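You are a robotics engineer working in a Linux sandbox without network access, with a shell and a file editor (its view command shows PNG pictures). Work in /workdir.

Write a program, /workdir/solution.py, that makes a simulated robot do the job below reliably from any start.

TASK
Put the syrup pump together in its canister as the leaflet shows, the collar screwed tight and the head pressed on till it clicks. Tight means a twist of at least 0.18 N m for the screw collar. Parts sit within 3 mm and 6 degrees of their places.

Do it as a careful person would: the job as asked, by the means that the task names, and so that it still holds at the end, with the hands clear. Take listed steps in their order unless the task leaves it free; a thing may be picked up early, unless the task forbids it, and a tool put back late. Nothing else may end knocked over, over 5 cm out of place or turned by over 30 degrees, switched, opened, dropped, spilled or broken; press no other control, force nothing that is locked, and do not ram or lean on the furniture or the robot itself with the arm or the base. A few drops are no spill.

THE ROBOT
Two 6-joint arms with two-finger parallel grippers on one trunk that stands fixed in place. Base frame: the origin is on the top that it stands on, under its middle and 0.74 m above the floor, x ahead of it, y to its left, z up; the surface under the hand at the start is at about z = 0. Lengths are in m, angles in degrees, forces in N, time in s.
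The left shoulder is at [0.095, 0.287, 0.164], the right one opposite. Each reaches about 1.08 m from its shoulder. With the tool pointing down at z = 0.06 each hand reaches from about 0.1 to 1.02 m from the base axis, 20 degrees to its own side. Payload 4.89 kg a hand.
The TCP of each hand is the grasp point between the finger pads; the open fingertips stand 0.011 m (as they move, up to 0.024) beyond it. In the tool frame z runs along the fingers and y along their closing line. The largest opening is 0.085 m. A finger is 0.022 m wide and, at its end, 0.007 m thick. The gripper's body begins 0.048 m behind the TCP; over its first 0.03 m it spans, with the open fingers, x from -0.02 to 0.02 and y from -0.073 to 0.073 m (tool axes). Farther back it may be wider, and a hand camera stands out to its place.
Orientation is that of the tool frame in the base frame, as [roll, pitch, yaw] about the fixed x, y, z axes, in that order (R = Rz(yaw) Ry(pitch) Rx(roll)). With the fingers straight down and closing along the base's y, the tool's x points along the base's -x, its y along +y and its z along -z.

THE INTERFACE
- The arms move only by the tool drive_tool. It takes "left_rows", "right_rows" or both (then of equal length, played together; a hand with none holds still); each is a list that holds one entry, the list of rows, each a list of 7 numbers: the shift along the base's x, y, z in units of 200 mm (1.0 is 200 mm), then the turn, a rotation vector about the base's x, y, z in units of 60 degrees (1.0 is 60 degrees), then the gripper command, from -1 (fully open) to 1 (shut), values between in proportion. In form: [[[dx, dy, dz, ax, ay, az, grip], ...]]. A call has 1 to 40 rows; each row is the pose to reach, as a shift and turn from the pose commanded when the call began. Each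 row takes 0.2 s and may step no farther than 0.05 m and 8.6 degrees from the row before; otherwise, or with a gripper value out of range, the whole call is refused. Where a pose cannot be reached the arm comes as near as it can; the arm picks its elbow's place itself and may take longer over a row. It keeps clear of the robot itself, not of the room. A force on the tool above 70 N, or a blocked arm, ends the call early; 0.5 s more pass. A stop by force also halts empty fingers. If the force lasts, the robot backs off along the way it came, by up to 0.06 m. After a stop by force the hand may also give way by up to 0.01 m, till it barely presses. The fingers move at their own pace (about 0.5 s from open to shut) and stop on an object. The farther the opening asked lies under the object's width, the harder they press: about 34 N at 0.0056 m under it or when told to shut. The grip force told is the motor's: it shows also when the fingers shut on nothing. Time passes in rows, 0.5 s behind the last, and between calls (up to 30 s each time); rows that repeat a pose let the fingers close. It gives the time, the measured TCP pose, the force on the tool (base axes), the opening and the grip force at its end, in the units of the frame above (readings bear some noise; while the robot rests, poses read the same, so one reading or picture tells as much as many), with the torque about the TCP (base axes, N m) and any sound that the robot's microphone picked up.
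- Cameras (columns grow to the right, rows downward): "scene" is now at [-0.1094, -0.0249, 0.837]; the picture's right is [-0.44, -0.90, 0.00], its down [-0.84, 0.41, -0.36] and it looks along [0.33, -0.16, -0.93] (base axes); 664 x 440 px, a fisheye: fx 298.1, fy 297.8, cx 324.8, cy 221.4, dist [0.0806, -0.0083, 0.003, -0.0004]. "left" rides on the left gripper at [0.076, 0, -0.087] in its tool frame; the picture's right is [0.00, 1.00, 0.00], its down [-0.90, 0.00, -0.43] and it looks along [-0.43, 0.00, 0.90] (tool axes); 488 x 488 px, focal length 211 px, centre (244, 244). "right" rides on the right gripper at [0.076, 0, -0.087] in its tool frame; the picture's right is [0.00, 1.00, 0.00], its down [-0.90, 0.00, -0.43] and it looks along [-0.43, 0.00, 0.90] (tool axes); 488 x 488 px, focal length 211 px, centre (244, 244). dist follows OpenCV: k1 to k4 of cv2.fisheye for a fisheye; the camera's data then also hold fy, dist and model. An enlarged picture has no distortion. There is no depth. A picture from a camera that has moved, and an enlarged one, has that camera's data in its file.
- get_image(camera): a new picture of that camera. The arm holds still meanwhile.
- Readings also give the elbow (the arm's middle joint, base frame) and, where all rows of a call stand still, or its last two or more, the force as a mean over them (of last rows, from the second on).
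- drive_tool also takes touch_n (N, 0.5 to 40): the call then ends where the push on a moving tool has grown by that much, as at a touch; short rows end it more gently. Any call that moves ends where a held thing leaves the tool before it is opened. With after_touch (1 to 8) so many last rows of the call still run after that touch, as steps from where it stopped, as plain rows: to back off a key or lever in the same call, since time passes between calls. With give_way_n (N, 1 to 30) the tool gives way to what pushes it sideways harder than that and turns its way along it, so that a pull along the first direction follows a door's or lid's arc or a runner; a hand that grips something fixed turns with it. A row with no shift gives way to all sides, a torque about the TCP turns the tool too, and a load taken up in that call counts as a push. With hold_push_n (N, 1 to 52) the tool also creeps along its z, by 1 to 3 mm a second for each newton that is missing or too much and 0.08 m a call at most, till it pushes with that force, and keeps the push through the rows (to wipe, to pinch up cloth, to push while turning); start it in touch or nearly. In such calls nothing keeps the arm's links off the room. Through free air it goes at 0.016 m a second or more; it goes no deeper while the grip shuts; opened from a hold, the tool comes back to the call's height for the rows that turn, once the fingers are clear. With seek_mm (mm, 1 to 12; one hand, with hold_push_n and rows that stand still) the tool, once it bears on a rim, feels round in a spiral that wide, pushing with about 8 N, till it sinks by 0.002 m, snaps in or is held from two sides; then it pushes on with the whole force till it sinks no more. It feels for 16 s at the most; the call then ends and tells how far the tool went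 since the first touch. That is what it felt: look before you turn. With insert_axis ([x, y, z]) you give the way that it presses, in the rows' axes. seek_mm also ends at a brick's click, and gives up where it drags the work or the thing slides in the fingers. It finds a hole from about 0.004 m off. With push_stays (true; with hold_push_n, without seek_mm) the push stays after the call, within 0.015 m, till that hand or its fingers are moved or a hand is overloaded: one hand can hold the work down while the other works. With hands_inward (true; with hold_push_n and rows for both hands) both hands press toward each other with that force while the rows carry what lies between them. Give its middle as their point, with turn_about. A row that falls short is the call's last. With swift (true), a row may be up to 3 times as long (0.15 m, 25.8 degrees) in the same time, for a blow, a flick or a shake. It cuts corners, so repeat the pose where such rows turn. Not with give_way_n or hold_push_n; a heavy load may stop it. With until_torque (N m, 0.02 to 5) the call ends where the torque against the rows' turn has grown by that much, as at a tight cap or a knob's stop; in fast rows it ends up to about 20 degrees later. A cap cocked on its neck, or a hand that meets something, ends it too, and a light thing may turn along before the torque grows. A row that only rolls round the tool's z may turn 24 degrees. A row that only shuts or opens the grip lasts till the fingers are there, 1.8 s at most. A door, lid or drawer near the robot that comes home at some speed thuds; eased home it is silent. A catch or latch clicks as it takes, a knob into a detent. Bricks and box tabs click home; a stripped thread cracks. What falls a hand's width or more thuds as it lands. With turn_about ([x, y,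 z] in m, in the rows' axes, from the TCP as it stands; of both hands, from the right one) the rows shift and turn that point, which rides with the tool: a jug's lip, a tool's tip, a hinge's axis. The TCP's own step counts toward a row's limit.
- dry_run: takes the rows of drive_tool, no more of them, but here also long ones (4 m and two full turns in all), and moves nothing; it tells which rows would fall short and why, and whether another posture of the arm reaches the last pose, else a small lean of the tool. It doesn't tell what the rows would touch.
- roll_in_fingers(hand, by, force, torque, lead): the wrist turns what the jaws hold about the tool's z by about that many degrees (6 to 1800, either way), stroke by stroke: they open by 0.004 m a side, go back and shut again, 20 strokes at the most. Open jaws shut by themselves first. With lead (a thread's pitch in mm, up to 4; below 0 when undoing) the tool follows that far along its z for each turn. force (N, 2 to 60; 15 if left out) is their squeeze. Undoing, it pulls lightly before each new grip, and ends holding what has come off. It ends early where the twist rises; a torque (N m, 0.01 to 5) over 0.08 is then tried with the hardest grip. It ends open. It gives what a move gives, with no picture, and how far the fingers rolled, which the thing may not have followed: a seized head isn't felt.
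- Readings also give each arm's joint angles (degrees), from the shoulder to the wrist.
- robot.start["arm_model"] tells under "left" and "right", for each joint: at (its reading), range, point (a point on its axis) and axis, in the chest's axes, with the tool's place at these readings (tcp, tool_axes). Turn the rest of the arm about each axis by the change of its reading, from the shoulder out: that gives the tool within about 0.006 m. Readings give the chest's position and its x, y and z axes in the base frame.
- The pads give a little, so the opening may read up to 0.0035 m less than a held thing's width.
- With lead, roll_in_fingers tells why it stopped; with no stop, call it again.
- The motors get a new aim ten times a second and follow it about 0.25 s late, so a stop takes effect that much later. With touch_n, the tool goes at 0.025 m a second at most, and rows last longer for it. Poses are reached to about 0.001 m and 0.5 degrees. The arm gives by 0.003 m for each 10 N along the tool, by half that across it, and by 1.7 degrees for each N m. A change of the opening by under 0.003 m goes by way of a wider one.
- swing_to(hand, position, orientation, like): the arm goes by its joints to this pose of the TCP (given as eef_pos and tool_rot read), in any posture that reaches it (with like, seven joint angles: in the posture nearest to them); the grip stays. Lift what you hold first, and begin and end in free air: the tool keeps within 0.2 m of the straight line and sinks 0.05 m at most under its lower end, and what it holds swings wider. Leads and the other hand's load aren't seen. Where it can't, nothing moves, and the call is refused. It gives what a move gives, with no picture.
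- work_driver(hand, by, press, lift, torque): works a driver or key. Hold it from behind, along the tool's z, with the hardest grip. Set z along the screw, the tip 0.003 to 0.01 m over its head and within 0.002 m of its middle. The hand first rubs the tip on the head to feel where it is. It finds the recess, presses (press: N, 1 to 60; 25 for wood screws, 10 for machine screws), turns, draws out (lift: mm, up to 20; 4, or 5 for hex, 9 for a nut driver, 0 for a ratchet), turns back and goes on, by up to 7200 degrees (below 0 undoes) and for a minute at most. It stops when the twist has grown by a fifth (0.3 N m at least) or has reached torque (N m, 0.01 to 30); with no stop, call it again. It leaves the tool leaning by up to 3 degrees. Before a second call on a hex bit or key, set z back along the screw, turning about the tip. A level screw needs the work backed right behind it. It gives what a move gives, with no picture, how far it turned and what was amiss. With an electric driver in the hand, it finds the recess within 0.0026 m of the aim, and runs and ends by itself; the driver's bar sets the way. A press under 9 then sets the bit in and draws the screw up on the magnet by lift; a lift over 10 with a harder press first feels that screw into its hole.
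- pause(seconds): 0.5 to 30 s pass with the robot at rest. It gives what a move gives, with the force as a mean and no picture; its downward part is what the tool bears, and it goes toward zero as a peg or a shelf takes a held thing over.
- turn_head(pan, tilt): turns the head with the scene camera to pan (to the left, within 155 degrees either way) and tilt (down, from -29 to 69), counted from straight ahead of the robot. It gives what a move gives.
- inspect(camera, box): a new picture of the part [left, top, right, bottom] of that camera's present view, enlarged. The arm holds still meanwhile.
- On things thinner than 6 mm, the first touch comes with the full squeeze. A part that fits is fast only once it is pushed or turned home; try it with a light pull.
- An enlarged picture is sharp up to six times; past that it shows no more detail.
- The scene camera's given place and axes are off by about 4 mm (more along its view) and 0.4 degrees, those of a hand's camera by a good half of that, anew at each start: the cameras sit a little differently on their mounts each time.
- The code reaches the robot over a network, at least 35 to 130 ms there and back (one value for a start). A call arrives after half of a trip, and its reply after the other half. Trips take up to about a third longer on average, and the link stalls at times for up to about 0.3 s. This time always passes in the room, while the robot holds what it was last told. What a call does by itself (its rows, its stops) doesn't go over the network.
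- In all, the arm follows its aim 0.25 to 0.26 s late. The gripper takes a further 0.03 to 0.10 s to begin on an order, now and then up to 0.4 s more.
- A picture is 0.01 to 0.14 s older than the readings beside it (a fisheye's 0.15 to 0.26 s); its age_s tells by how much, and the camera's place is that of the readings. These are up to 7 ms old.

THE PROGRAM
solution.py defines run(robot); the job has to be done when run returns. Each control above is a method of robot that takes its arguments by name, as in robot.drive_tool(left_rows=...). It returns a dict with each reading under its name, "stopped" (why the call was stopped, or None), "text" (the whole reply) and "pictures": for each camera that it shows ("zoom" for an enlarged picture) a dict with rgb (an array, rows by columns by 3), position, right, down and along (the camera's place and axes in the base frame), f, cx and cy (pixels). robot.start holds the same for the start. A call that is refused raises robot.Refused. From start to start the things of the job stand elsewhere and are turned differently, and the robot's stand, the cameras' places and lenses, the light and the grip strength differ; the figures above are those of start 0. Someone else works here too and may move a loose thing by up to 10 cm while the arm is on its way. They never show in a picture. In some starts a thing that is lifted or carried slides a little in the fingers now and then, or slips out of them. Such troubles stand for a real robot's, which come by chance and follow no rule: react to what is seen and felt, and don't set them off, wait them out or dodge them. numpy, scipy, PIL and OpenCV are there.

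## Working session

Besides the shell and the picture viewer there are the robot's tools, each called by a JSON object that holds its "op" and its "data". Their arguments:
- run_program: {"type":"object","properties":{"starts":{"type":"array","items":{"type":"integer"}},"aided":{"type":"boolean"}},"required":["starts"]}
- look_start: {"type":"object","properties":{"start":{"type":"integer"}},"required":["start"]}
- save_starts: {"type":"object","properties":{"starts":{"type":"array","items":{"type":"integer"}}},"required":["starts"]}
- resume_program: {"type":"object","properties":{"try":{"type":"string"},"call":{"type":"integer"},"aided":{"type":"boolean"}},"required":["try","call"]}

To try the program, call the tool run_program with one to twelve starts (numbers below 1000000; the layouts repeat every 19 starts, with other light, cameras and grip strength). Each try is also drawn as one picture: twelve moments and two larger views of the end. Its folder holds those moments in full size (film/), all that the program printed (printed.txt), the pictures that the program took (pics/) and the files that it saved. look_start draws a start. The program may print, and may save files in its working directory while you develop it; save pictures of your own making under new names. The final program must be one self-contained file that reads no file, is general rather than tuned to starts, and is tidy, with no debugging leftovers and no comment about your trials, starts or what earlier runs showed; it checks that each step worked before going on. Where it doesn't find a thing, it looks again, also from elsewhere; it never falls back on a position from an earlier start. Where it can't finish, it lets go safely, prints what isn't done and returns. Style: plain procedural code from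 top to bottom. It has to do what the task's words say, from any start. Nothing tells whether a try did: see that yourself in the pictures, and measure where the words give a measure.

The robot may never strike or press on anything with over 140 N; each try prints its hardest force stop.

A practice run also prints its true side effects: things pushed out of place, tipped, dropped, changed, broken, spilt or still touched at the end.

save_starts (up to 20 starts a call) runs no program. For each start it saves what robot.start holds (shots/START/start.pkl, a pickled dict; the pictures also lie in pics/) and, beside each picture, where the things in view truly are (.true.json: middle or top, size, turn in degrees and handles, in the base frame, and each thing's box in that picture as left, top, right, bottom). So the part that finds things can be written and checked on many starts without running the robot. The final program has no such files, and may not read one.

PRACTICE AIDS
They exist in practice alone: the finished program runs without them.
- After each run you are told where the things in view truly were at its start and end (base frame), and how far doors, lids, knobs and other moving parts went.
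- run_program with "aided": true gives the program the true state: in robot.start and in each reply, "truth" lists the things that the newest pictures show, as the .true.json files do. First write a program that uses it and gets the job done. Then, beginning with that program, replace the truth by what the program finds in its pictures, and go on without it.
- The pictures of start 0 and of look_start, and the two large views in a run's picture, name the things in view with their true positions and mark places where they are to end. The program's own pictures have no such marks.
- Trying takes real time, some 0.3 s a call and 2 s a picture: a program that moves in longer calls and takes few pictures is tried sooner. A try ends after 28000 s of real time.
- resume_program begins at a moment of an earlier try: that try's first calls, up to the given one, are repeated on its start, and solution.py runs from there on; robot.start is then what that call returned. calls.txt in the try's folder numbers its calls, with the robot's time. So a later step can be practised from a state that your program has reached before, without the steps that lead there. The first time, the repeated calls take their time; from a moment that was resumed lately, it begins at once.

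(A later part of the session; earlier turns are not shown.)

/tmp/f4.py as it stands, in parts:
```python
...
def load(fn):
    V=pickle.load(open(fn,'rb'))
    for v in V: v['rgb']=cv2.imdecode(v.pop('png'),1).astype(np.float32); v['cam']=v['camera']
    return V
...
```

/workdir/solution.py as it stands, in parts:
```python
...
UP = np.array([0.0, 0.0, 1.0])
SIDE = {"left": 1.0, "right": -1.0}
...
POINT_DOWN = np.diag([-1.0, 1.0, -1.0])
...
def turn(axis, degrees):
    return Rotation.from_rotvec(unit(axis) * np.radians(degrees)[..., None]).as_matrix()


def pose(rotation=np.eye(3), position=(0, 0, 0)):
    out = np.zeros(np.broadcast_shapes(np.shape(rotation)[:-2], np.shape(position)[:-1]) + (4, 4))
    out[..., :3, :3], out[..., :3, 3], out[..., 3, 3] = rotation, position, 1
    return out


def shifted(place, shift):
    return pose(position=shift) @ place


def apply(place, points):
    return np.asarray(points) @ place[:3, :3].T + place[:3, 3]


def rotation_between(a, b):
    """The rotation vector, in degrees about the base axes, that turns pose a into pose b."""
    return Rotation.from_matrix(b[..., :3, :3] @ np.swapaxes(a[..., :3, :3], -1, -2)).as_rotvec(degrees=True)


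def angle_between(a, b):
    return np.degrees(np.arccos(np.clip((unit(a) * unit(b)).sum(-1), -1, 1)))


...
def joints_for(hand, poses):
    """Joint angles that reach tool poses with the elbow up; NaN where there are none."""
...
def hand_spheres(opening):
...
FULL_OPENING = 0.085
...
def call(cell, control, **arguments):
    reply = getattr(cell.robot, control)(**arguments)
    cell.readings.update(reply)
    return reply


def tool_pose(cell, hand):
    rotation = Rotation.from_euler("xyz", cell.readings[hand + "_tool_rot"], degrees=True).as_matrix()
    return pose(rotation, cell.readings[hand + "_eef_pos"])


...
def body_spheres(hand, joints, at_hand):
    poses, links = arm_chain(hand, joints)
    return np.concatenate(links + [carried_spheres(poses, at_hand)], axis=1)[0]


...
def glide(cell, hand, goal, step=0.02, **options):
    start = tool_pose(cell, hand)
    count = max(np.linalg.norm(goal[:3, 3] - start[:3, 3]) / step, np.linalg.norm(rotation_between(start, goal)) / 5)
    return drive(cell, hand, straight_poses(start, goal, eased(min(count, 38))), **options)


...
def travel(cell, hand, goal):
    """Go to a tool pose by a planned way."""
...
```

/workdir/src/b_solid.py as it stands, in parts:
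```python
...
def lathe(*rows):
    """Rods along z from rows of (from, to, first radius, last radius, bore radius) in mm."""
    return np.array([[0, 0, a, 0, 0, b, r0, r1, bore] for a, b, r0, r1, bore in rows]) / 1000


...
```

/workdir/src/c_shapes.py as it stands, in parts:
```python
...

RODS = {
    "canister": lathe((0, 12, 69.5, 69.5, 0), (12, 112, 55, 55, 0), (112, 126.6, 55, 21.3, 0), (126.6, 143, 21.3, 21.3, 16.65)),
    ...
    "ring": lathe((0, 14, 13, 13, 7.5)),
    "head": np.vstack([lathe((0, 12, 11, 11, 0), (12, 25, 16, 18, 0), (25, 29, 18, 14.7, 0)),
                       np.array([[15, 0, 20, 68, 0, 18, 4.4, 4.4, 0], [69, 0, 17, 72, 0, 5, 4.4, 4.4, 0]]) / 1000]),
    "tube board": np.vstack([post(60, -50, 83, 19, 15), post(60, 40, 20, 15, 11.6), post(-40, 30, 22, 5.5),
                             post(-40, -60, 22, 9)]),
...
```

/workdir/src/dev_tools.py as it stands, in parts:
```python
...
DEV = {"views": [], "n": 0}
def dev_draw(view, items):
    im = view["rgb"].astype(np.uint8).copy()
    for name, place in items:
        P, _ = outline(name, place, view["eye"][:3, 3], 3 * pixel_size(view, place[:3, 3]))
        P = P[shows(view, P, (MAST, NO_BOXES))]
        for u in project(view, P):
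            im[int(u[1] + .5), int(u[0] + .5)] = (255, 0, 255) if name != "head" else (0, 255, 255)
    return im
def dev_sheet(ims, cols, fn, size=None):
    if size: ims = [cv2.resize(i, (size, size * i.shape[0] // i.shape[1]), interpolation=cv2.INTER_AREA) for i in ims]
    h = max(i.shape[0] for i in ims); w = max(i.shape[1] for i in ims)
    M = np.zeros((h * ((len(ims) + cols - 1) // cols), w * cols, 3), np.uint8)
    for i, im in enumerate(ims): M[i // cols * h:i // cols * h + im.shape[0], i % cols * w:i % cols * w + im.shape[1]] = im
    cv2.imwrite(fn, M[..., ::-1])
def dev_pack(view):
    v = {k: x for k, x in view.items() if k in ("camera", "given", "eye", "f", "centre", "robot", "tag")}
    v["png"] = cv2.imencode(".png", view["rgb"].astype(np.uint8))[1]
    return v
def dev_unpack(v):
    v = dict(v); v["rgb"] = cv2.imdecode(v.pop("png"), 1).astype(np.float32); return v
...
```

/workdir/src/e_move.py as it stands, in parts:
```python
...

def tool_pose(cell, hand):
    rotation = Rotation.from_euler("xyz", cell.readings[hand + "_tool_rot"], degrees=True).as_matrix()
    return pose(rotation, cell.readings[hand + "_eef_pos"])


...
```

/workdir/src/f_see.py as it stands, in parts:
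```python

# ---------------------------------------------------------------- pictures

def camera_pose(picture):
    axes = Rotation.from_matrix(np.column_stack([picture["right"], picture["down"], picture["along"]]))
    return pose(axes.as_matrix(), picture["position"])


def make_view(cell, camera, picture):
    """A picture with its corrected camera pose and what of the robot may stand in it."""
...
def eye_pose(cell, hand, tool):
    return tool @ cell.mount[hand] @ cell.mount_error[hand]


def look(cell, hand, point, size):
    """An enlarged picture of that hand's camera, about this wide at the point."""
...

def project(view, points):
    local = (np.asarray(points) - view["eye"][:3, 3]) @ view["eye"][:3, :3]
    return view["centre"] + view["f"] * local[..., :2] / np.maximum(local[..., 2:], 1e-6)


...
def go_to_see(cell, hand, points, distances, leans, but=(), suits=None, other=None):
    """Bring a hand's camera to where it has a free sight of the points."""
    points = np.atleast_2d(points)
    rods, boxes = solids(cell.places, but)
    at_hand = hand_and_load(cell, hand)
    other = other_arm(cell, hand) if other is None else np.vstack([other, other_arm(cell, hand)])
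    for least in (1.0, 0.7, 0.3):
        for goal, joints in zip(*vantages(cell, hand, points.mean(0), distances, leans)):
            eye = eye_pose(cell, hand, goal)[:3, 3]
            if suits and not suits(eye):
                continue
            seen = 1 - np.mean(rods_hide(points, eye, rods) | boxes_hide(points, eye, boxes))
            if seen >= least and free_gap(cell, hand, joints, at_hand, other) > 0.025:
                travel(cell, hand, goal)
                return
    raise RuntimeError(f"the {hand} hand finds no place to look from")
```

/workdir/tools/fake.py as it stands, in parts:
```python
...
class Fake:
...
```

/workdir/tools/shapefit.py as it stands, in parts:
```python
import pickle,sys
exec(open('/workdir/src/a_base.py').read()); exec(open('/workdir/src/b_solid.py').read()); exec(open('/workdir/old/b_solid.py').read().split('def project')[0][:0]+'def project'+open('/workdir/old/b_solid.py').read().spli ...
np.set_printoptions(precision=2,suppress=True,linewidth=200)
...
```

View /workdir/pics/m.png

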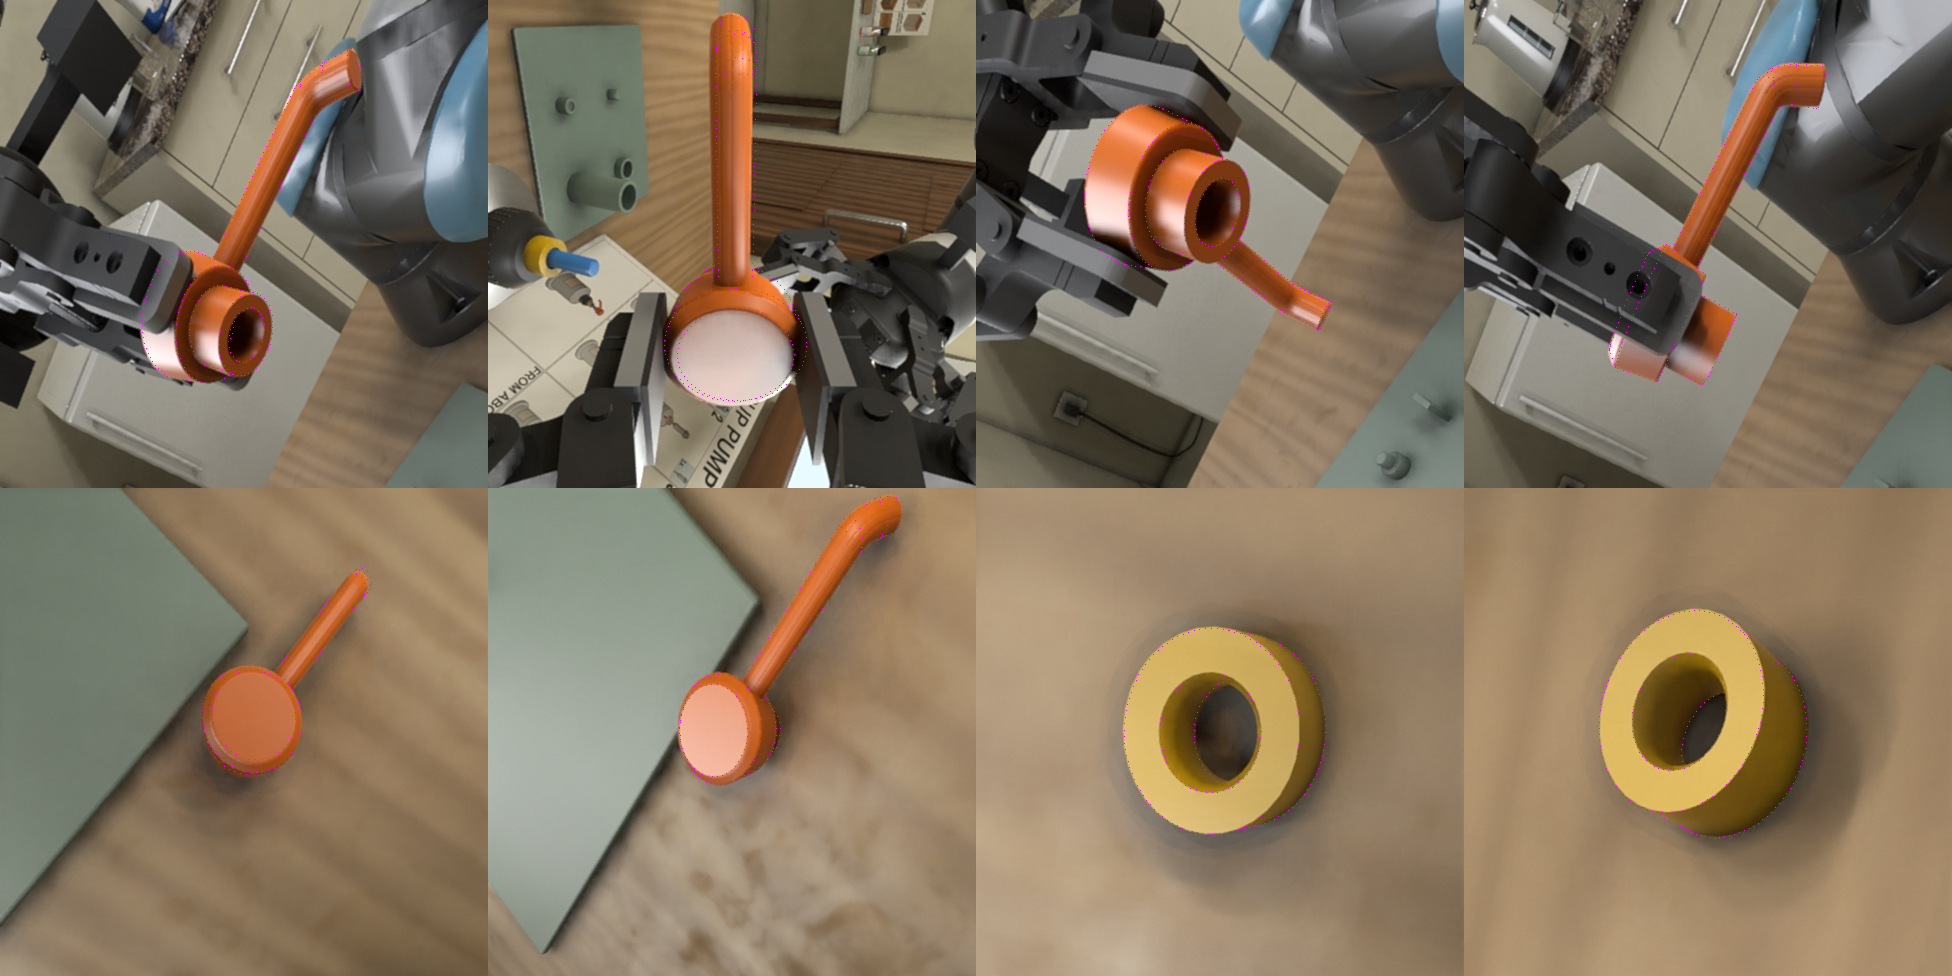

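```bash
cd /workdir; python3 - <<'E'
import pickle,numpy as np
np.set_printoptions(precision=3,suppress=True,linewidth=200)
M={}; exec(''.join(open(f'src/{n}').read() for n in ['a_base.py','b_solid.py','c_shapes.py','d_arm.py','e_move.py','f_see.py']),M)
from types import SimpleNamespace as S
for n in range(19):
    s=pickle.load(open(f'shots/{n}/start.pkl','rb')); c=S(readings=s); o=[]
    for h in('left','right'):
        p=s['pictures'][h]; m=np.linalg.inv(M['tool_pose'](c,h))@M['camera_pose'](p)
        o+=[p['rgb'].shape[:2],round(p['f']),m[:3,3],np.array(s[h+'_eef_pos'])]
    print(n,*o)
s=open('src/c_shapes.py').read()
a=s.index('    "head": np'); b=s.index('    "tube board": np')
s=s[:a]+'''    "head": np.vstack([lathe((0, 12.3, 10.9, 10.9, 7.1), (12.3, 25.3, 16, 17.8, 0), (25.3, 29, 17.8, 14.4, 0)),
                       pipe(4.3, (15, 0, 20.3), (64, 0, 18), (69, 0, 12.2), (71.5, 0, 6))]),
'''+s[b:]
s=s.replace('''RODS = {''','''def pipe(radius, *points):
    return np.array([[*a, *b, radius, radius, 0] for a, b in zip(points, points[1:])]) / 1000


RODS = {''',1)
open('src/c_shapes.py','w').write(s)
E
```

```text
0 (488, 488) 211 [ 0.076  0.    -0.086] [0.636 0.433 0.333] (488, 488) 211 [ 0.075 -0.001 -0.086] [ 0.577 -0.168  0.285]
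1 (488, 488) 211 [ 0.076  0.    -0.087] [0.546 0.13  0.339] (488, 488) 211 [ 0.075 -0.    -0.086] [ 0.588 -0.288  0.268]
2 (488, 488) 211 [ 0.076  0.001 -0.086] [0.544 0.138 0.344] (488, 488) 211 [ 0.076 -0.001 -0.086] [ 0.646 -0.387  0.262]
3 (488, 488) 211 [ 0.076  0.    -0.086] [0.631 0.338 0.273] (488, 488) 211 [ 0.076 -0.    -0.086] [ 0.512 -0.231  0.318]
4 (488, 488) 211 [ 0.076  0.001 -0.086] [0.544 0.238 0.256] (488, 488) 211 [ 0.076 -0.001 -0.086] [ 0.631 -0.321  0.321]
5 (488, 488) 211 [ 0.076 -0.    -0.087] [0.619 0.477 0.281] (488, 488) 211 [ 0.075  0.    -0.086] [ 0.554 -0.087  0.354]
6 (488, 488) 211 [ 0.075 -0.001 -0.087] [0.621 0.513 0.26 ] (488, 488) 211 [ 0.076  0.    -0.086] [ 0.555 -0.082  0.298]
7 (488, 488) 211 [ 0.075  0.    -0.087] [0.557 0.206 0.261] (488, 488) 211 [ 0.076  0.    -0.086] [ 0.578 -0.199  0.347]
8 (488, 488) 211 [ 0.075 -0.    -0.086] [0.638 0.374 0.294] (488, 488) 211 [ 0.076  0.001 -0.086] [ 0.553 -0.095  0.259]
9 (488, 488) 211 [ 0.075  0.    -0.086] [0.562 0.202 0.356] (488, 488) 211 [ 0.076  0.    -0.086] [ 0.534 -0.173  0.261]
10 (488, 488) 211 [ 0.076  0.001 -0.086] [0.605 0.191 0.33 ] (488, 488) 211 [ 0.076 -0.    -0.086] [ 0.593 -0.337  0.318]
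11 (488, 488) 211 [ 0.075  0.    -0.086] [0.642 0.343 0.275] (488, 488) 211 [ 0.076  0.    -0.086] [ 0.557 -0.212  0.334]
12 (488, 488) 211 [ 0.075  0.001 -0.086] [0.618 0.405 0.276] (488, 488) 211 [ 0.076 -0.    -0.086] [ 0.599 -0.201  0.262]
13 (488, 488) 211 [ 0.075 -0.    -0.086] [0.642 0.254 0.27 ] (488, 488) 211 [ 0.076  0.001 -0.087] [ 0.628 -0.241  0.293]
14 (488, 488) 211 [ 0.076 -0.    -0.086] [0.542 0.144 0.289] (488, 488) 211 [ 0.075 -0.    -0.086] [ 0.61  -0.374  0.285]
15 (488, 488) 211 [ 0.076 -0.    -0.087] [0.549 0.243 0.259] (488, 488) 211 [ 0.075 -0.    -0.087] [ 0.524 -0.199  0.321]
16 (488, 488) 211 [ 0.075 -0.    -0.086] [0.55  0.11  0.306] (488, 488) 211 [ 0.076  0.001 -0.086] [ 0.628 -0.451  0.289]
17 (488, 488) 211 [ 0.075 -0.    -0.087] [0.533 0.176 0.329] (488, 488) 211 [ 0.076  0.    -0.086] [ 0.594 -0.243  0.317]
18 (488, 488) 211 [ 0.076  0.    -0.086] [0.63  0.361 0.281] (488, 488) 211 [ 0.076 -0.    -0.086] [ 0.557 -0.218  0.28 ]
```

```bash
cd /workdir; python3 - <<'E'
s=open('src/f_see.py').read()
s=s.replace('''def project(view''','''def look_wide(cell, hand):
    """All that a hand's camera sees past its fingers, joined from six enlarged tiles."""
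    side = cell.robot.start["pictures"][hand]["rgb"].shape[1] // 3
    tiles = [[call(cell, "inspect", camera=hand, box=[x, y, x + side, y + side])["pictures"]["zoom"]
              for x in (0, side, 2 * side)] for y in (0, side)]
    return make_view(cell, hand, {**tiles[0][0], "rgb": np.vstack([np.hstack([t["rgb"] for t in row]) for row in tiles])})


def project(view''',1)
s=s.replace('''            eye = eye_pose(cell, hand, goal)[:3, 3]
            if suits and not suits(eye):
                continue
''','''            eye = eye_pose(cell, hand, goal)[:3, 3]
            if suits and not suits(goal):
                continue
''')
open('src/f_see.py','w').write(s)
E
cat > /tmp/collect.py <<'E'

def run(robot):
    cell = SimpleNamespace(robot=robot, readings=dict(robot.start), held={}, asked={h: FULL_OPENING for h in SIDE}, far=0.9, places={}, mount_error={h: np.eye(4) for h in SIDE})
    cell.mount = {h: np.linalg.inv(tool_pose(cell, h)) @ camera_pose(robot.start["pictures"][h]) for h in SIDE}
    T = {}
    def keep(tag, v):
        v["tag"] = tag; DEV["views"].append(dev_pack(v))
        for t in cell.readings.get("truth", []): T[t["name"].split()[-1]] = t
        return v
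    for t in robot.start["truth"]: T[t["name"].split()[-1]] = t
    park = lambda h: travel(cell, h, pose(POINT_DOWN, [0.42, 0.55 * SIDE[h], 0.42]))
    try:
        for h in SIDE: glide(cell, h, shifted(tool_pose(cell, h), (0.42 - tool_pose(cell, h)[2, 3]) * UP), 0.035)
        for h in SIDE: park(h)
        for h, spots in (("left", [(.5, .1), (.35, .32)]), ("right", [(.35, -.1), (.5, -.36)])):
            for xy in spots: travel(cell, h, pose(POINT_DOWN, [*xy, .42])); keep("wide", look_wide(cell, h))
            park(h)
        cell.places = {"canister": pose(turn(UP, T["canister"]["yaw"] - 90), [*T["canister"]["centre"][:2], 0]), "leaflet": pose(turn(UP, T["leaflet"]["yaw"] + 90), [*T["leaflet"]["centre"][:2], 0])}
        cell.far = T["leaflet"]["centre"][0] + .17
        C = cell.places["canister"]; pt = apply(C, 0.09 * UP)
        for h in SIDE:
            done = []
            for lean in (45, 45, 10, 45, 10, 45):
                ok = lambda g: all(np.linalg.norm(rotation_between(g, d)) > 70 and angle_between(g[:3, 2], d[:3, 2]) > (35 if lean > 20 else 0) for d in done)
                try: go_to_see(cell, h, pt, [.32, .36], [lean, lean - 10], but=["canister"], suits=ok)
                except RuntimeError as e: print(e); continue
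                done.append(tool_pose(cell, h)); keep("cal", look(cell, h, apply(C, .07 * UP), 0.2))
            if (C[1, 0] > 0) == (h == "left"):
                lp = apply(C, [.056, 0, .07])
                try: go_to_see(cell, h, lp, [.26, .3], [45, 35, 25], suits=lambda g: angle_between(-g[:2, 2], C[:2, 0]) < 25); keep("label", look(cell, h, apply(C, .07 * UP), .19))
                except RuntimeError as e: print("label", e)
            for n in list(RODS)[1:8]:
                if n not in T: print("no truth", n); continue
                p = np.array(T[n]["centre"])
                if (p[1] > 0) != (h == "left"): continue
                sz = max(T[n]["size"]) + .06
                try:
                    go_to_see(cell, h, p, [.25, .3], [10, 20, 30]); keep(n, look(cell, h, p, sz)); z = tool_pose(cell, h)[:3, 2]
                    go_to_see(cell, h, p, [.28, .33], [30, 20, 40, 10], suits=lambda g: angle_between(g[:3, 2], z) > 29); keep(n, look(cell, h, p, sz))
                except RuntimeError as e: print(n, e)
            park(h)
    finally: pickle.dump(DEV["views"], open("views.pkl", "wb"))
E
cat src/[a-g]_*.py src/dev_tools.py /tmp/collect.py > solution.py
python3 - <<'E'
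import sys,json,os,time; sys.path.insert(0,'/workdir/tools'); from fake import *
M={}; exec(open('/workdir/solution.py').read(),M); os.chdir('/tmp/fk')
for n in (0,8,15):
    f=Fake(M,n); t=json.load(open(f'/workdir/shots/{n}/pics/000_scene.true.json')); f.start['truth']=t if isinstance(t,list) else t['things']; t0=time.time(); M['run'](f); print(n,f.r['time'],time.time()-t0)
E
```

```text
no truth ball
the right hand finds no place to look from
no truth ball
0 129.8 4.263466835021973
no truth ball
no truth ball
8 138.2 4.127095699310303
no truth ball
no truth ball
15 139.00000000000003 4.278984308242798
```

{"op": "run_program", "data": {"starts": [0,1,2,3,4,5,6,7,8,9,10,11], "aided": true}}

```text
start 0: the program ran to its end; ended at 139 s after 92 calls; force stops 0; side effects: none; picture: runs/013_start0/film.png
truly, at the start (base frame, m): syrup canister middle [0.372, 0.05, 0.072], turned -165.0 degrees; pump barrel middle [0.374, 0.18, 0.015], turned 80.0 degrees; steel spring middle [0.131, 0.205, 0.021], turned 9.0 degrees; pump plunger middle [0.462, 0.159, 0.009], turned -178.0 degrees; portion ring middle [0.431, -0.07, 0.007], turned 164.0 degrees; screw collar middle [0.247, -0.198, 0.025], turned 158.0 degrees; pump head middle [0.223, -0.104, 0.015], turned -99.0 degrees; leaflet middle [0.592, 0.103, 0.133], turned -91.0 degrees; parts board middle [0.308, -0.259, 0.017], turned -102.0 degrees; parts board middle [0.358, 0.32, 0.042], turned -90.0 degrees
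truly, at the end (base frame, m): syrup canister middle [0.372, 0.05, 0.072], turned -165.0 degrees; pump barrel middle [0.374, 0.18, 0.015], turned 80.0 degrees; steel spring middle [0.131, 0.205, 0.021], turned 9.0 degrees; pump plunger middle [0.462, 0.159, 0.009], turned -178.0 degrees; portion ring middle [0.431, -0.07, 0.007], turned 164.0 degrees; screw collar middle [0.247, -0.198, 0.025], turned 158.0 degrees; pump head middle [0.223, -0.104, 0.015], turned -99.0 degrees
the right hand finds no place to look from

start 1: the program ran to its end; ended at 139 s after 88 calls; force stops 0; side effects: none; picture: runs/013_start1/film.png
truly, at the start (base frame, m): syrup canister middle [0.334, -0.099, 0.072], turned 54.0 degrees; pump barrel middle [0.46, 0.18, 0.023], turned 77.0 degrees; valve ball middle [0.315, 0.137, 0.027], turned -91.0 degrees; steel spring middle [0.364, 0.305, 0.029], turned -89.0 degrees; pump plunger middle [0.181, 0.226, 0.009], turned 179.0 degrees; screw collar middle [0.241, -0.343, 0.025], turned 53.0 degrees; pump head middle [0.362, -0.399, 0.023], turned -76.0 degrees; leaflet middle [0.614, -0.107, 0.133], turned -91.0 degrees; parts board middle [0.356, 0.196, 0.042], turned -91.0 degrees; parts board middle [0.32, -0.413, 0.017], turned -113.0 degrees
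truly, at the end (base frame, m): syrup canister middle [0.334, -0.099, 0.072], turned 54.0 degrees; pump barrel middle [0.46, 0.18, 0.023], turned 77.0 degrees; valve ball middle [0.315, 0.137, 0.027], turned -91.0 degrees; steel spring middle [0.364, 0.305, 0.029], turned -89.0 degrees; pump plunger middle [0.181, 0.226, 0.009], turned 179.0 degrees; portion ring middle [0.323, -0.512, 0.015], turned 68.0 degrees; screw collar middle [0.241, -0.343, 0.025], turned 53.0 degrees; pump head middle [0.362, -0.399, 0.023], turned -76.0 degrees; parts board middle [0.32, -0.413, 0.017], turned -113.0 degrees
no truth ring
no truth ring

start 2: the program ran to its end; ended at 151 s after 94 calls; force stops 0; side effects: none; picture: runs/013_start2/film.png
truly, at the start (base frame, m): syrup canister middle [0.281, -0.087, 0.072], turned -22.0 degrees; pump barrel middle [0.45, 0.341, 0.022], turned -120.0 degrees; valve ball middle [0.293, 0.202, 0.027], turned -102.0 degrees; steel spring middle [0.268, 0.328, 0.029], turned 83.0 degrees; pump plunger middle [0.214, 0.081, 0.038], turned 150.0 degrees; portion ring middle [0.152, -0.215, 0.007], turned -15.0 degrees; screw collar middle [0.432, -0.217, 0.025], turned -5.0 degrees; pump head middle [0.343, -0.427, 0.023], turned 84.0 degrees; leaflet middle [0.617, -0.061, 0.133], turned -92.0 degrees; parts board middle [0.358, -0.32, 0.017], turned -90.0 degrees; parts board middle [0.345, 0.253, 0.042], turned -102.0 degrees
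truly, at the end (base frame, m): syrup canister middle [0.281, -0.087, 0.072], turned -22.0 degrees; pump barrel middle [0.45, 0.341, 0.022], turned -120.0 degrees; valve ball middle [0.293, 0.202, 0.027], turned -102.0 degrees; pump plunger middle [0.214, 0.081, 0.038], turned 150.0 degrees; portion ring middle [0.152, -0.215, 0.007], turned -15.0 degrees; screw collar middle [0.432, -0.217, 0.025], turned -5.0 degrees; pump head middle [0.343, -0.427, 0.023], turned 84.0 degrees
the left hand finds no place to look from

start 3: the program ran to its end; ended at 140 s after 92 calls; force stops 0; side effects: none; picture: runs/013_start3/film.png
truly, at the start (base frame, m): syrup canister middle [0.4, 0.022, 0.072], turned -3.0 degrees; pump barrel middle [0.419, 0.232, 0.022], turned 86.0 degrees; steel spring middle [0.226, 0.091, 0.021], turned 146.0 degrees; pump plunger middle [0.276, 0.071, 0.038], turned -94.0 degrees; portion ring middle [0.246, -0.051, 0.007], turned -113.0 degrees; screw collar middle [0.235, -0.28, 0.025], turned -60.0 degrees; pump head middle [0.461, -0.311, 0.018], turned 60.0 degrees; leaflet middle [0.602, 0.103, 0.133], turned -93.0 degrees; parts board middle [0.307, -0.271, 0.017], turned -77.0 degrees; parts board middle [0.341, 0.334, 0.042], turned -94.0 degrees
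truly, at the end (base frame, m): syrup canister middle [0.4, 0.022, 0.072], turned -3.0 degrees; pump barrel middle [0.419, 0.232, 0.022], turned 86.0 degrees; steel spring middle [0.226, 0.091, 0.021], turned 146.0 degrees; pump plunger middle [0.276, 0.071, 0.038], turned -94.0 degrees; portion ring middle [0.246, -0.051, 0.007], turned -113.0 degrees; screw collar middle [0.235, -0.28, 0.025], turned -60.0 degrees; pump head middle [0.461, -0.311, 0.018], turned 60.0 degrees

start 4: the program ran to its end; ended at 145 s after 93 calls; force stops 0; side effects: none; picture: runs/013_start4/film.png
truly, at the start (base frame, m): syrup canister middle [0.387, -0.069, 0.072], turned -31.0 degrees; pump barrel middle [0.275, 0.141, 0.017], turned 37.0 degrees; steel spring middle [0.406, 0.313, 0.029], turned 172.0 degrees; pump plunger middle [0.47, 0.077, 0.038], turned -149.0 degrees; portion ring middle [0.387, -0.195, 0.007], turned 125.0 degrees; screw collar middle [0.339, -0.29, 0.025], turned -73.0 degrees; pump head middle [0.411, -0.428, 0.023], turned -20.0 degrees; parts board middle [0.313, 0.265, 0.042], turned -106.0 degrees; leaflet middle [0.613, -0.056, 0.133], turned -93.0 degrees; parts board middle [0.339, -0.335, 0.017], turned -92.0 degrees
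truly, at the end (base frame, m): syrup canister middle [0.387, -0.069, 0.072], turned -31.0 degrees; pump barrel middle [0.275, 0.141, 0.017], turned 37.0 degrees; steel spring middle [0.406, 0.313, 0.029], turned 172.0 degrees; pump plunger middle [0.47, 0.077, 0.038], turned -149.0 degrees; portion ring middle [0.387, -0.195, 0.007], turned 125.0 degrees; screw collar middle [0.339, -0.29, 0.025], turned -73.0 degrees; pump head middle [0.411, -0.428, 0.023], turned -20.0 degrees
the left arm was stopped on its way: stopped in row 16 (left hand): the arm was blocked (hand on something outside); the commanded pose is now the measured one

start 5: the program ran to its end; ended at 143 s after 91 calls; force stops 0; side effects: none; picture: runs/013_start5/film.png
truly, at the start (base frame, m): syrup canister middle [0.394, 0.07, 0.072], turned -7.0 degrees; pump barrel middle [0.192, 0.233, 0.017], turned 136.0 degrees; steel spring middle [0.366, 0.244, 0.029], turned 82.0 degrees; pump plunger middle [0.287, 0.271, 0.046], turned 172.0 degrees; portion ring middle [0.406, -0.127, 0.015], turned 127.0 degrees; screw collar middle [0.444, -0.278, 0.025], turned 87.0 degrees; pump head middle [0.284, -0.201, 0.023], turned 120.0 degrees; leaflet middle [0.601, 0.112, 0.133], turned -94.0 degrees; parts board middle [0.338, -0.193, 0.017], turned -87.0 degrees; parts board middle [0.31, 0.343, 0.042], turned -106.0 degrees
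truly, at the end (base frame, m): syrup canister middle [0.325, 0.113, 0.072], turned -7.0 degrees; pump barrel middle [0.192, 0.233, 0.017], turned 136.0 degrees; steel spring middle [0.366, 0.244, 0.029], turned 82.0 degrees; pump plunger middle [0.287, 0.271, 0.046], turned 172.0 degrees; portion ring middle [0.406, -0.127, 0.015], turned 127.0 degrees; screw collar middle [0.444, -0.278, 0.025], turned 87.0 degrees; pump head middle [0.284, -0.201, 0.023], turned 120.0 degrees
the left arm was stopped on its way: stopped in row 19 (left hand): the arm was blocked; the commanded pose is now the measured one

start 6: the program ran to its end; ended at 153 s after 94 calls; force stops 0; side effects: none; picture: runs/013_start6/film.png
truly, at the start (base frame, m): syrup canister middle [0.316, 0.017, 0.072], turned -126.0 degrees; pump barrel middle [0.264, 0.177, 0.015], turned 173.0 degrees; steel spring middle [0.367, 0.362, 0.029], turned 33.0 degrees; pump plunger middle [0.426, 0.416, 0.046], turned -135.0 degrees; portion ring middle [0.449, -0.232, 0.015], turned 136.0 degrees; screw collar middle [0.406, -0.327, 0.025], turned -170.0 degrees; pump head middle [0.217, -0.217, 0.023], turned -98.0 degrees; leaflet middle [0.608, 0.019, 0.133], turned -92.0 degrees; parts board middle [0.343, -0.235, 0.017], turned -78.0 degrees; parts board middle [0.328, 0.369, 0.042], turned -94.0 degrees
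truly, at the end (base frame, m): syrup canister middle [0.316, 0.017, 0.072], turned -126.0 degrees; pump barrel middle [0.264, 0.177, 0.015], turned 173.0 degrees; steel spring middle [0.367, 0.362, 0.029], turned 33.0 degrees; pump plunger middle [0.426, 0.416, 0.046], turned -135.0 degrees; portion ring middle [0.449, -0.232, 0.015], turned 136.0 degrees; screw collar middle [0.406, -0.327, 0.025], turned -170.0 degrees; pump head middle [0.217, -0.217, 0.023], turned -98.0 degrees

start 7: the program ran to its end; ended at 142 s after 87 calls; force stops 0; side effects: none; picture: runs/013_start7/film.png
truly, at the start (base frame, m): syrup canister middle [0.19, -0.062, 0.072], turned 171.0 degrees; pump barrel middle [0.207, 0.278, 0.023], turned -72.0 degrees; steel spring middle [0.398, 0.253, 0.029], turned 105.0 degrees; pump plunger middle [0.384, 0.191, 0.046], turned -129.0 degrees; portion ring middle [0.316, 0.018, 0.007], turned 7.0 degrees; screw collar middle [0.379, -0.172, 0.017], turned -119.0 degrees; pump head middle [0.333, -0.442, 0.023], turned 115.0 degrees; leaflet middle [0.568, -0.067, 0.133], turned -90.0 degrees; parts board middle [0.301, 0.186, 0.042], turned -89.0 degrees
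truly, at the end (base frame, m): syrup canister middle [0.19, -0.062, 0.072], turned 171.0 degrees; pump barrel middle [0.207, 0.278, 0.023], turned -72.0 degrees; steel spring middle [0.398, 0.253, 0.029], turned 105.0 degrees; pump plunger middle [0.384, 0.191, 0.046], turned -129.0 degrees; portion ring middle [0.316, 0.018, 0.007], turned 7.0 degrees; screw collar middle [0.379, -0.172, 0.017], turned -119.0 degrees; pump head middle [0.333, -0.442, 0.023], turned 115.0 degrees
the left hand finds no place to look from
no truth ball

start 8: the program ran to its end; ended at 144 s after 89 calls; force stops 0; side effects: none; picture: runs/013_start8/film.png
truly, at the start (base frame, m): syrup canister middle [0.344, 0.003, 0.072], turned -106.0 degrees; pump barrel middle [0.322, 0.213, 0.022], turned 94.0 degrees; steel spring middle [0.194, 0.227, 0.029], turned -86.0 degrees; pump plunger middle [0.244, 0.328, 0.046], turned -33.0 degrees; portion ring middle [0.217, -0.231, 0.015], turned 118.0 degrees; screw collar middle [0.199, -0.372, 0.025], turned 49.0 degrees; pump head middle [0.399, -0.355, 0.023], turned 161.0 degrees; leaflet middle [0.562, 0.036, 0.133], turned -88.0 degrees; parts board middle [0.28, -0.317, 0.017], turned -72.0 degrees; parts board middle [0.304, 0.307, 0.042], turned -86.0 degrees
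truly, at the end (base frame, m): syrup canister middle [0.344, 0.003, 0.072], turned -106.0 degrees; pump barrel middle [0.322, 0.213, 0.022], turned 94.0 degrees; steel spring middle [0.194, 0.227, 0.029], turned -86.0 degrees; portion ring middle [0.217, -0.231, 0.015], turned 118.0 degrees; screw collar middle [0.199, -0.372, 0.025], turned 49.0 degrees; pump head middle [0.399, -0.355, 0.023], turned 161.0 degrees
the left arm was stopped on its way: stopped in row 2 (left hand): the arm was blocked (hand on something outside); the commanded pose is now the measured one
the right arm was stopped on its way: stopped in row 21 (right hand): the arm was blocked (hand on something outside); the commanded pose is now the measured one

start 9: the program ran to its end; ended at 129 s after 89 calls; force stops 0; side effects: none; picture: runs/013_start9/film.png
truly, at the start (base frame, m): syrup canister middle [0.378, -0.051, 0.072], turned 135.0 degrees; pump barrel middle [0.249, 0.262, 0.023], turned 5.0 degrees; valve ball middle [0.318, 0.147, 0.027], turned -88.0 degrees; steel spring middle [0.237, 0.032, 0.021], turned -63.0 degrees; pump plunger middle [0.333, 0.188, 0.046], turned -164.0 degrees; portion ring middle [0.432, -0.414, 0.015], turned -126.0 degrees; screw collar middle [0.339, -0.219, 0.017], turned 124.0 degrees; pump head middle [0.388, -0.534, 0.018], turned -6.0 degrees; leaflet middle [0.631, -0.131, 0.133], turned -89.0 degrees; parts board middle [0.341, -0.411, 0.017], turned -75.0 degrees; parts board middle [0.356, 0.208, 0.042], turned -88.0 degrees
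truly, at the end (base frame, m): syrup canister middle [0.378, -0.051, 0.072], turned 135.0 degrees; pump barrel middle [0.249, 0.262, 0.023], turned 5.0 degrees; valve ball middle [0.318, 0.147, 0.027], turned -88.0 degrees; steel spring middle [0.237, 0.032, 0.021], turned -63.0 degrees; pump plunger middle [0.333, 0.188, 0.046], turned -164.0 degrees; portion ring middle [0.432, -0.414, 0.015], turned -126.0 degrees; screw collar middle [0.339, -0.219, 0.017], turned 124.0 degrees; pump head middle [0.388, -0.534, 0.018], turned -6.0 degrees; parts board middle [0.341, -0.411, 0.017], turned -75.0 degrees
the left arm was stopped on its way: stopped in row 17 (left hand): the arm was blocked (hand on something outside); the commanded pose is now the measured one
the left arm was stopped on its way: stopped in row 15 (left hand): the arm was blocked (forearm on something outside); the commanded pose is now the measured one
the right arm was stopped on its way: stopped in row 17 (right hand): the arm was blocked (hand on something outside); the commanded pose is now the measured one

start 10: the program ran to its end; ended at 146 s after 94 calls; force stops 0; side effects: none; picture: runs/013_start10/film.png
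truly, at the start (base frame, m): syrup canister middle [0.279, -0.047, 0.072], turned 102.0 degrees; pump barrel middle [0.358, -0.179, 0.015], turned 31.0 degrees; steel spring middle [0.147, 0.128, 0.029], turned 136.0 degrees; pump plunger middle [0.345, 0.334, 0.046], turned 85.0 degrees; portion ring middle [0.394, -0.041, 0.007], turned 89.0 degrees; pump head middle [0.202, -0.188, 0.015], turned 88.0 degrees; leaflet middle [0.556, -0.15, 0.133], turned -93.0 degrees; parts board middle [0.305, -0.378, 0.017], turned -91.0 degrees
truly, at the end (base frame, m): syrup canister middle [0.279, -0.047, 0.072], turned 102.0 degrees; pump barrel middle [0.358, -0.179, 0.015], turned 31.0 degrees; steel spring middle [0.147, 0.128, 0.029], turned 136.0 degrees; pump plunger middle [0.345, 0.334, 0.046], turned 85.0 degrees; portion ring middle [0.394, -0.041, 0.007], turned 89.0 degrees; screw collar middle [0.213, -0.423, 0.025], turned -64.0 degrees; pump head middle [0.202, -0.188, 0.015], turned 88.0 degrees

start 11: the program ran to its end; ended at 148 s after 93 calls; force stops 0; side effects: none; picture: runs/013_start11/film.png
truly, at the start (base frame, m): syrup canister middle [0.313, -0.03, 0.072], turned 46.0 degrees; pump barrel middle [0.364, 0.18, 0.023], turned -170.0 degrees; steel spring middle [0.409, 0.3, 0.029], turned 89.0 degrees; pump plunger middle [0.174, 0.219, 0.009], turned -91.0 degrees; portion ring middle [0.263, -0.213, 0.015], turned -98.0 degrees; screw collar middle [0.376, -0.227, 0.025], turned -115.0 degrees; pump head middle [0.286, -0.346, 0.023], turned 174.0 degrees; leaflet middle [0.609, -0.012, 0.133], turned -92.0 degrees; parts board middle [0.352, -0.295, 0.017], turned -88.0 degrees; parts board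 middle [0.35, 0.195, 0.042], turned -91.0 degrees
truly, at the end (base frame, m): syrup canister middle [0.313, -0.03, 0.072], turned 46.0 degrees; pump barrel middle [0.364, 0.18, 0.023], turned -170.0 degrees; steel spring middle [0.409, 0.3, 0.029], turned 89.0 degrees; pump plunger middle [0.174, 0.219, 0.009], turned -91.0 degrees; portion ring middle [0.263, -0.213, 0.015], turned -98.0 degrees; screw collar middle [0.376, -0.227, 0.025], turned -115.0 degrees; pump head middle [0.286, -0.346, 0.023], turned 174.0 degrees
```

```bash
cd /workdir; ls runs/013_start9 runs/013_start9/film | head -40; ls runs/013_start9/pics | head -4; grep -n -i "block\|stop" runs/013_start{4,5,8,9}/calls.txt | cut -c1-200
```

```text
runs/013_start9:
calls.txt
film
film.png
pics
printed.txt
solution.py
views.pkl

runs/013_start9/film:
00_0s.png
01_14s.png
02_21s.png
03_35s.png
04_48s.png
05_63s.png
06_70s.png
07_81s.png
08_96s.png
09_111s.png
10_119s.png
11_129s.png
000_left.json
000_left.png
000_right.json
000_right.png
```

View /workdir/runs/013_start9/film.png

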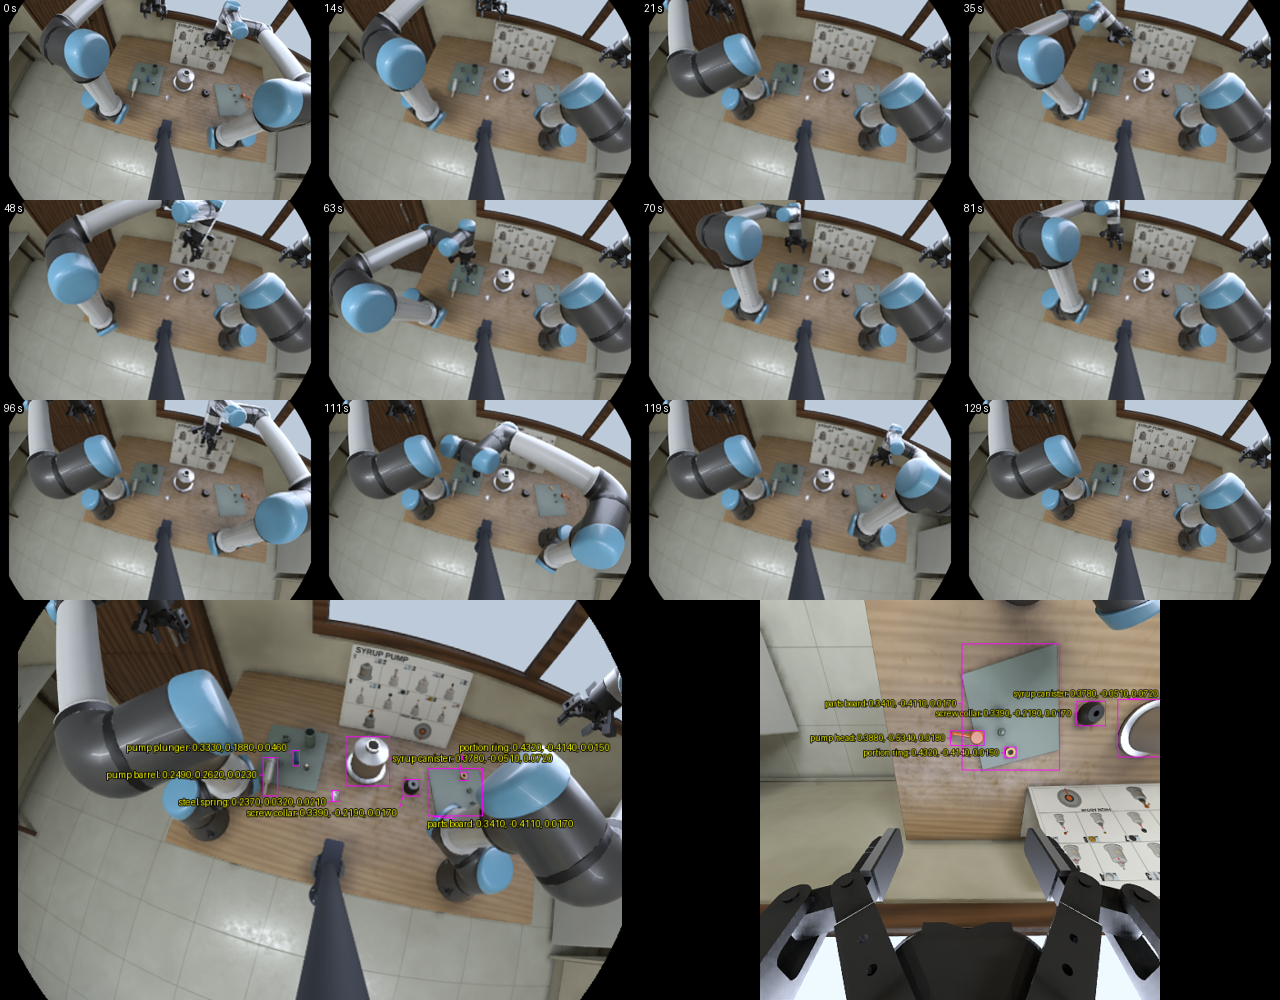

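```bash
cd /workdir; cat > tools/lib.py <<'E'
import sys,json,os,time,glob,pickle
def build(extra=(), pat='[a-z]_*.py'):
    return ''.join(open(f).read() for f in sorted(glob.glob('/workdir/src/'+pat))+['/workdir/src/dev_tools.py']+list(extra))
_s=build(); open('/tmp/_lib%d.py'%(os.getpid()%4),'w').write(_s); exec(compile(_s,'/tmp/_lib%d.py'%(os.getpid()%4),'exec'))
def load(fn): return [dev_unpack(v) for v in pickle.load(open(fn,'rb'))]
def truth_of(n):
    T={}
    for c in('scene','left','right'):
        t=json.load(open(f'/workdir/shots/{n%19}/pics/000_{c}.true.json')); t=t if isinstance(t,list) else t['things']
        for e in t:
            k=e['name'].split()[-1]
            if k=='board': k='tube board' if e['centre'][2]>.03 else 'pin board'
            T[k]=e
    return T
E
cat > /tmp/t1.py <<'E'
import sys; sys.path.insert(0,'/workdir/tools'); from lib import *; from fake import Fake
os.chdir('/tmp/fk')
for n in (4,5,8,9):
    print(n,[v['tag'][:3] for v in pickle.load(open(f'/workdir/runs/013_start{n}/views.pkl','rb'))])
    M={}; exec(open('/workdir/solution.py').read(),M); d0=M['drive']
    def drv(cell,hand,poses,**k):
        q=joints_for(hand,poses); B=np.array([body_spheres(hand,j,hand_spheres(.085)) for j in q]); x=(B[...,0]+B[...,3]); 
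        i=np.unravel_index(x.argmax(),x.shape)
        if x.max()>cell.far-.06 or n==5 and len(q)>=19 and hand=='left': print('  ',hand,'view',len(M['DEV']['views']),'rows',len(q),'max row',i[0]+1,B[i]*1000,'x',(x.max(1)*1000).round()[[1,*range(13,min(22,len(q)))]],'far',round(cell.far,3), *([q[18]] if n==5 and len(q)>18 else []))
        return d0(cell,hand,poses,**k)
    M['drive']=drv; f=Fake(M,n); f.start['truth']=list(truth_of(n).values()); M['run'](f)
E
python3 /tmp/t1.py; python3 - <<'E'
import sys; sys.path.insert(0,'/workdir/tools'); from lib import *
V=load('/workdir/runs/013_start9/views.pkl'); dev_sheet([dev_draw(v,[]) for v in V[:4]],2,'/tmp/a.png',900)
E
```

```text
4 ['wid', 'wid', 'wid', 'wid', 'cal', 'cal', 'cal', 'cal', 'cal', 'bar', 'bar', 'bal', 'bal', 'spr', 'spr', 'plu', 'plu', 'cal', 'cal', 'cal', 'cal', 'cal', 'cal', 'lab', 'col', 'col', 'rin', 'rin', 'hea', 'hea']
   left view 7 rows 16 max row 16 [713.16 -19.99 467.77  44.  ] x [398. 731. 749. 757.] far 0.783
   left view 8 rows 14 max row 1 [711.21 -20.81 469.36  44.  ] x [751. 665.] far 0.783
the left hand finds no place to look from
no truth ball
   right view 16 rows 22 max row 22 [ 690.98 -260.09  440.3    44.  ] x [577. 685. 693. 701. 708. 715. 722. 729. 733. 735.] far 0.783
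   right view 17 rows 14 max row 1 [ 690.08 -256.19  441.69   44.  ] x [732. 670.] far 0.783
no truth ball
5 ['wid', 'wid', 'wid', 'wid', 'cal', 'cal', 'cal', 'cal', 'cal', 'bar', 'bar', 'bal', 'bal', 'spr', 'spr', 'plu', 'plu', 'cal', 'cal', 'cal', 'cal', 'cal', 'cal', 'lab', 'col', 'col', 'rin', 'rin', 'hea', 'hea']
   left view 5 rows 22 max row 22 [697.08 260.87 440.65  44.  ] x [584. 691. 699. 707. 715. 722. 729. 735. 739. 741.] far 0.771 [ 0.78 20.99 79.1  59.31 71.75 95.12]
   left view 6 rows 14 max row 1 [696.18 256.98 442.03  44.  ] x [738. 676.] far 0.771
   left view 7 rows 23 max row 1 [520.71 -40.43 541.38  44.  ] x [559. 488. 479. 470. 461. 451. 441. 430. 419. 411.] far 0.771 [ 58.59  33.1   63.1   61.68 111.9  -76.77]
no truth ball
   right view 21 rows 16 max row 16 [ 697.55 -120.62  440.72   44.  ] x [547. 731. 738. 742.] far 0.771
   right view 22 rows 21 max row 1 [ 696.27 -124.17  439.64   44.  ] x [737. 637. 625. 613. 601. 588. 574. 565. 561.] far 0.771 [  0.25   5.63 119.21 112.99  46.99  20.44]
no truth ball
8 ['wid', 'wid', 'wid', 'wid', 'cal', 'cal', 'cal', 'cal', 'cal', 'lab', 'bar', 'bar', 'bal', 'bal', 'spr', 'spr', 'plu', 'plu', 'cal', 'cal', 'cal', 'cal', 'cal', 'col', 'col', 'rin', 'rin', 'hea', 'hea']
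   left view 5 rows 21 max row 21 [647.59 193.74 440.94  44.  ] x [535. 647. 656. 664. 671. 678. 685. 690. 692.] far 0.732
   left view 6 rows 14 max row 1 [646.75 189.94 442.3   44.  ] x [689. 628.] far 0.732
no truth ball
   right view 18 rows 21 max row 21 [ 647.45 -188.11  441.22   44.  ] x [535. 648. 656. 664. 671. 678. 685. 690. 691.] far 0.732
   right view 19 rows 14 max row 1 [ 646.63 -184.33  442.59   44.  ] x [689. 628.] far 0.732
no truth ball
9 ['wid', 'wid', 'wid', 'wid', 'cal', 'cal', 'cal', 'cal', 'lab', 'bar', 'bar', 'bal', 'bal', 'spr', 'spr', 'plu', 'plu', 'cal', 'cal', 'cal', 'cal', 'cal', 'col', 'col', 'rin', 'rin', 'hea', 'hea']
   left view 5 rows 21 max row 21 [710.29 139.2  414.01  44.  ] x [576. 704. 713. 722. 731. 739. 747. 752. 754.] far 0.801
   left view 6 rows 14 max row 1 [708.87 134.71 415.77  44.  ] x [749. 658.] far 0.801
   right view 20 rows 17 max row 17 [ 710.31 -242.23  413.92   44.  ] x [574. 734. 744. 751. 754.] far 0.801
   right view 21 rows 23 max row 1 [ 708.87 -237.23  416.03   44.  ] x [749. 650. 639. 628. 616. 604. 591. 578. 565. 555.] far 0.801
```

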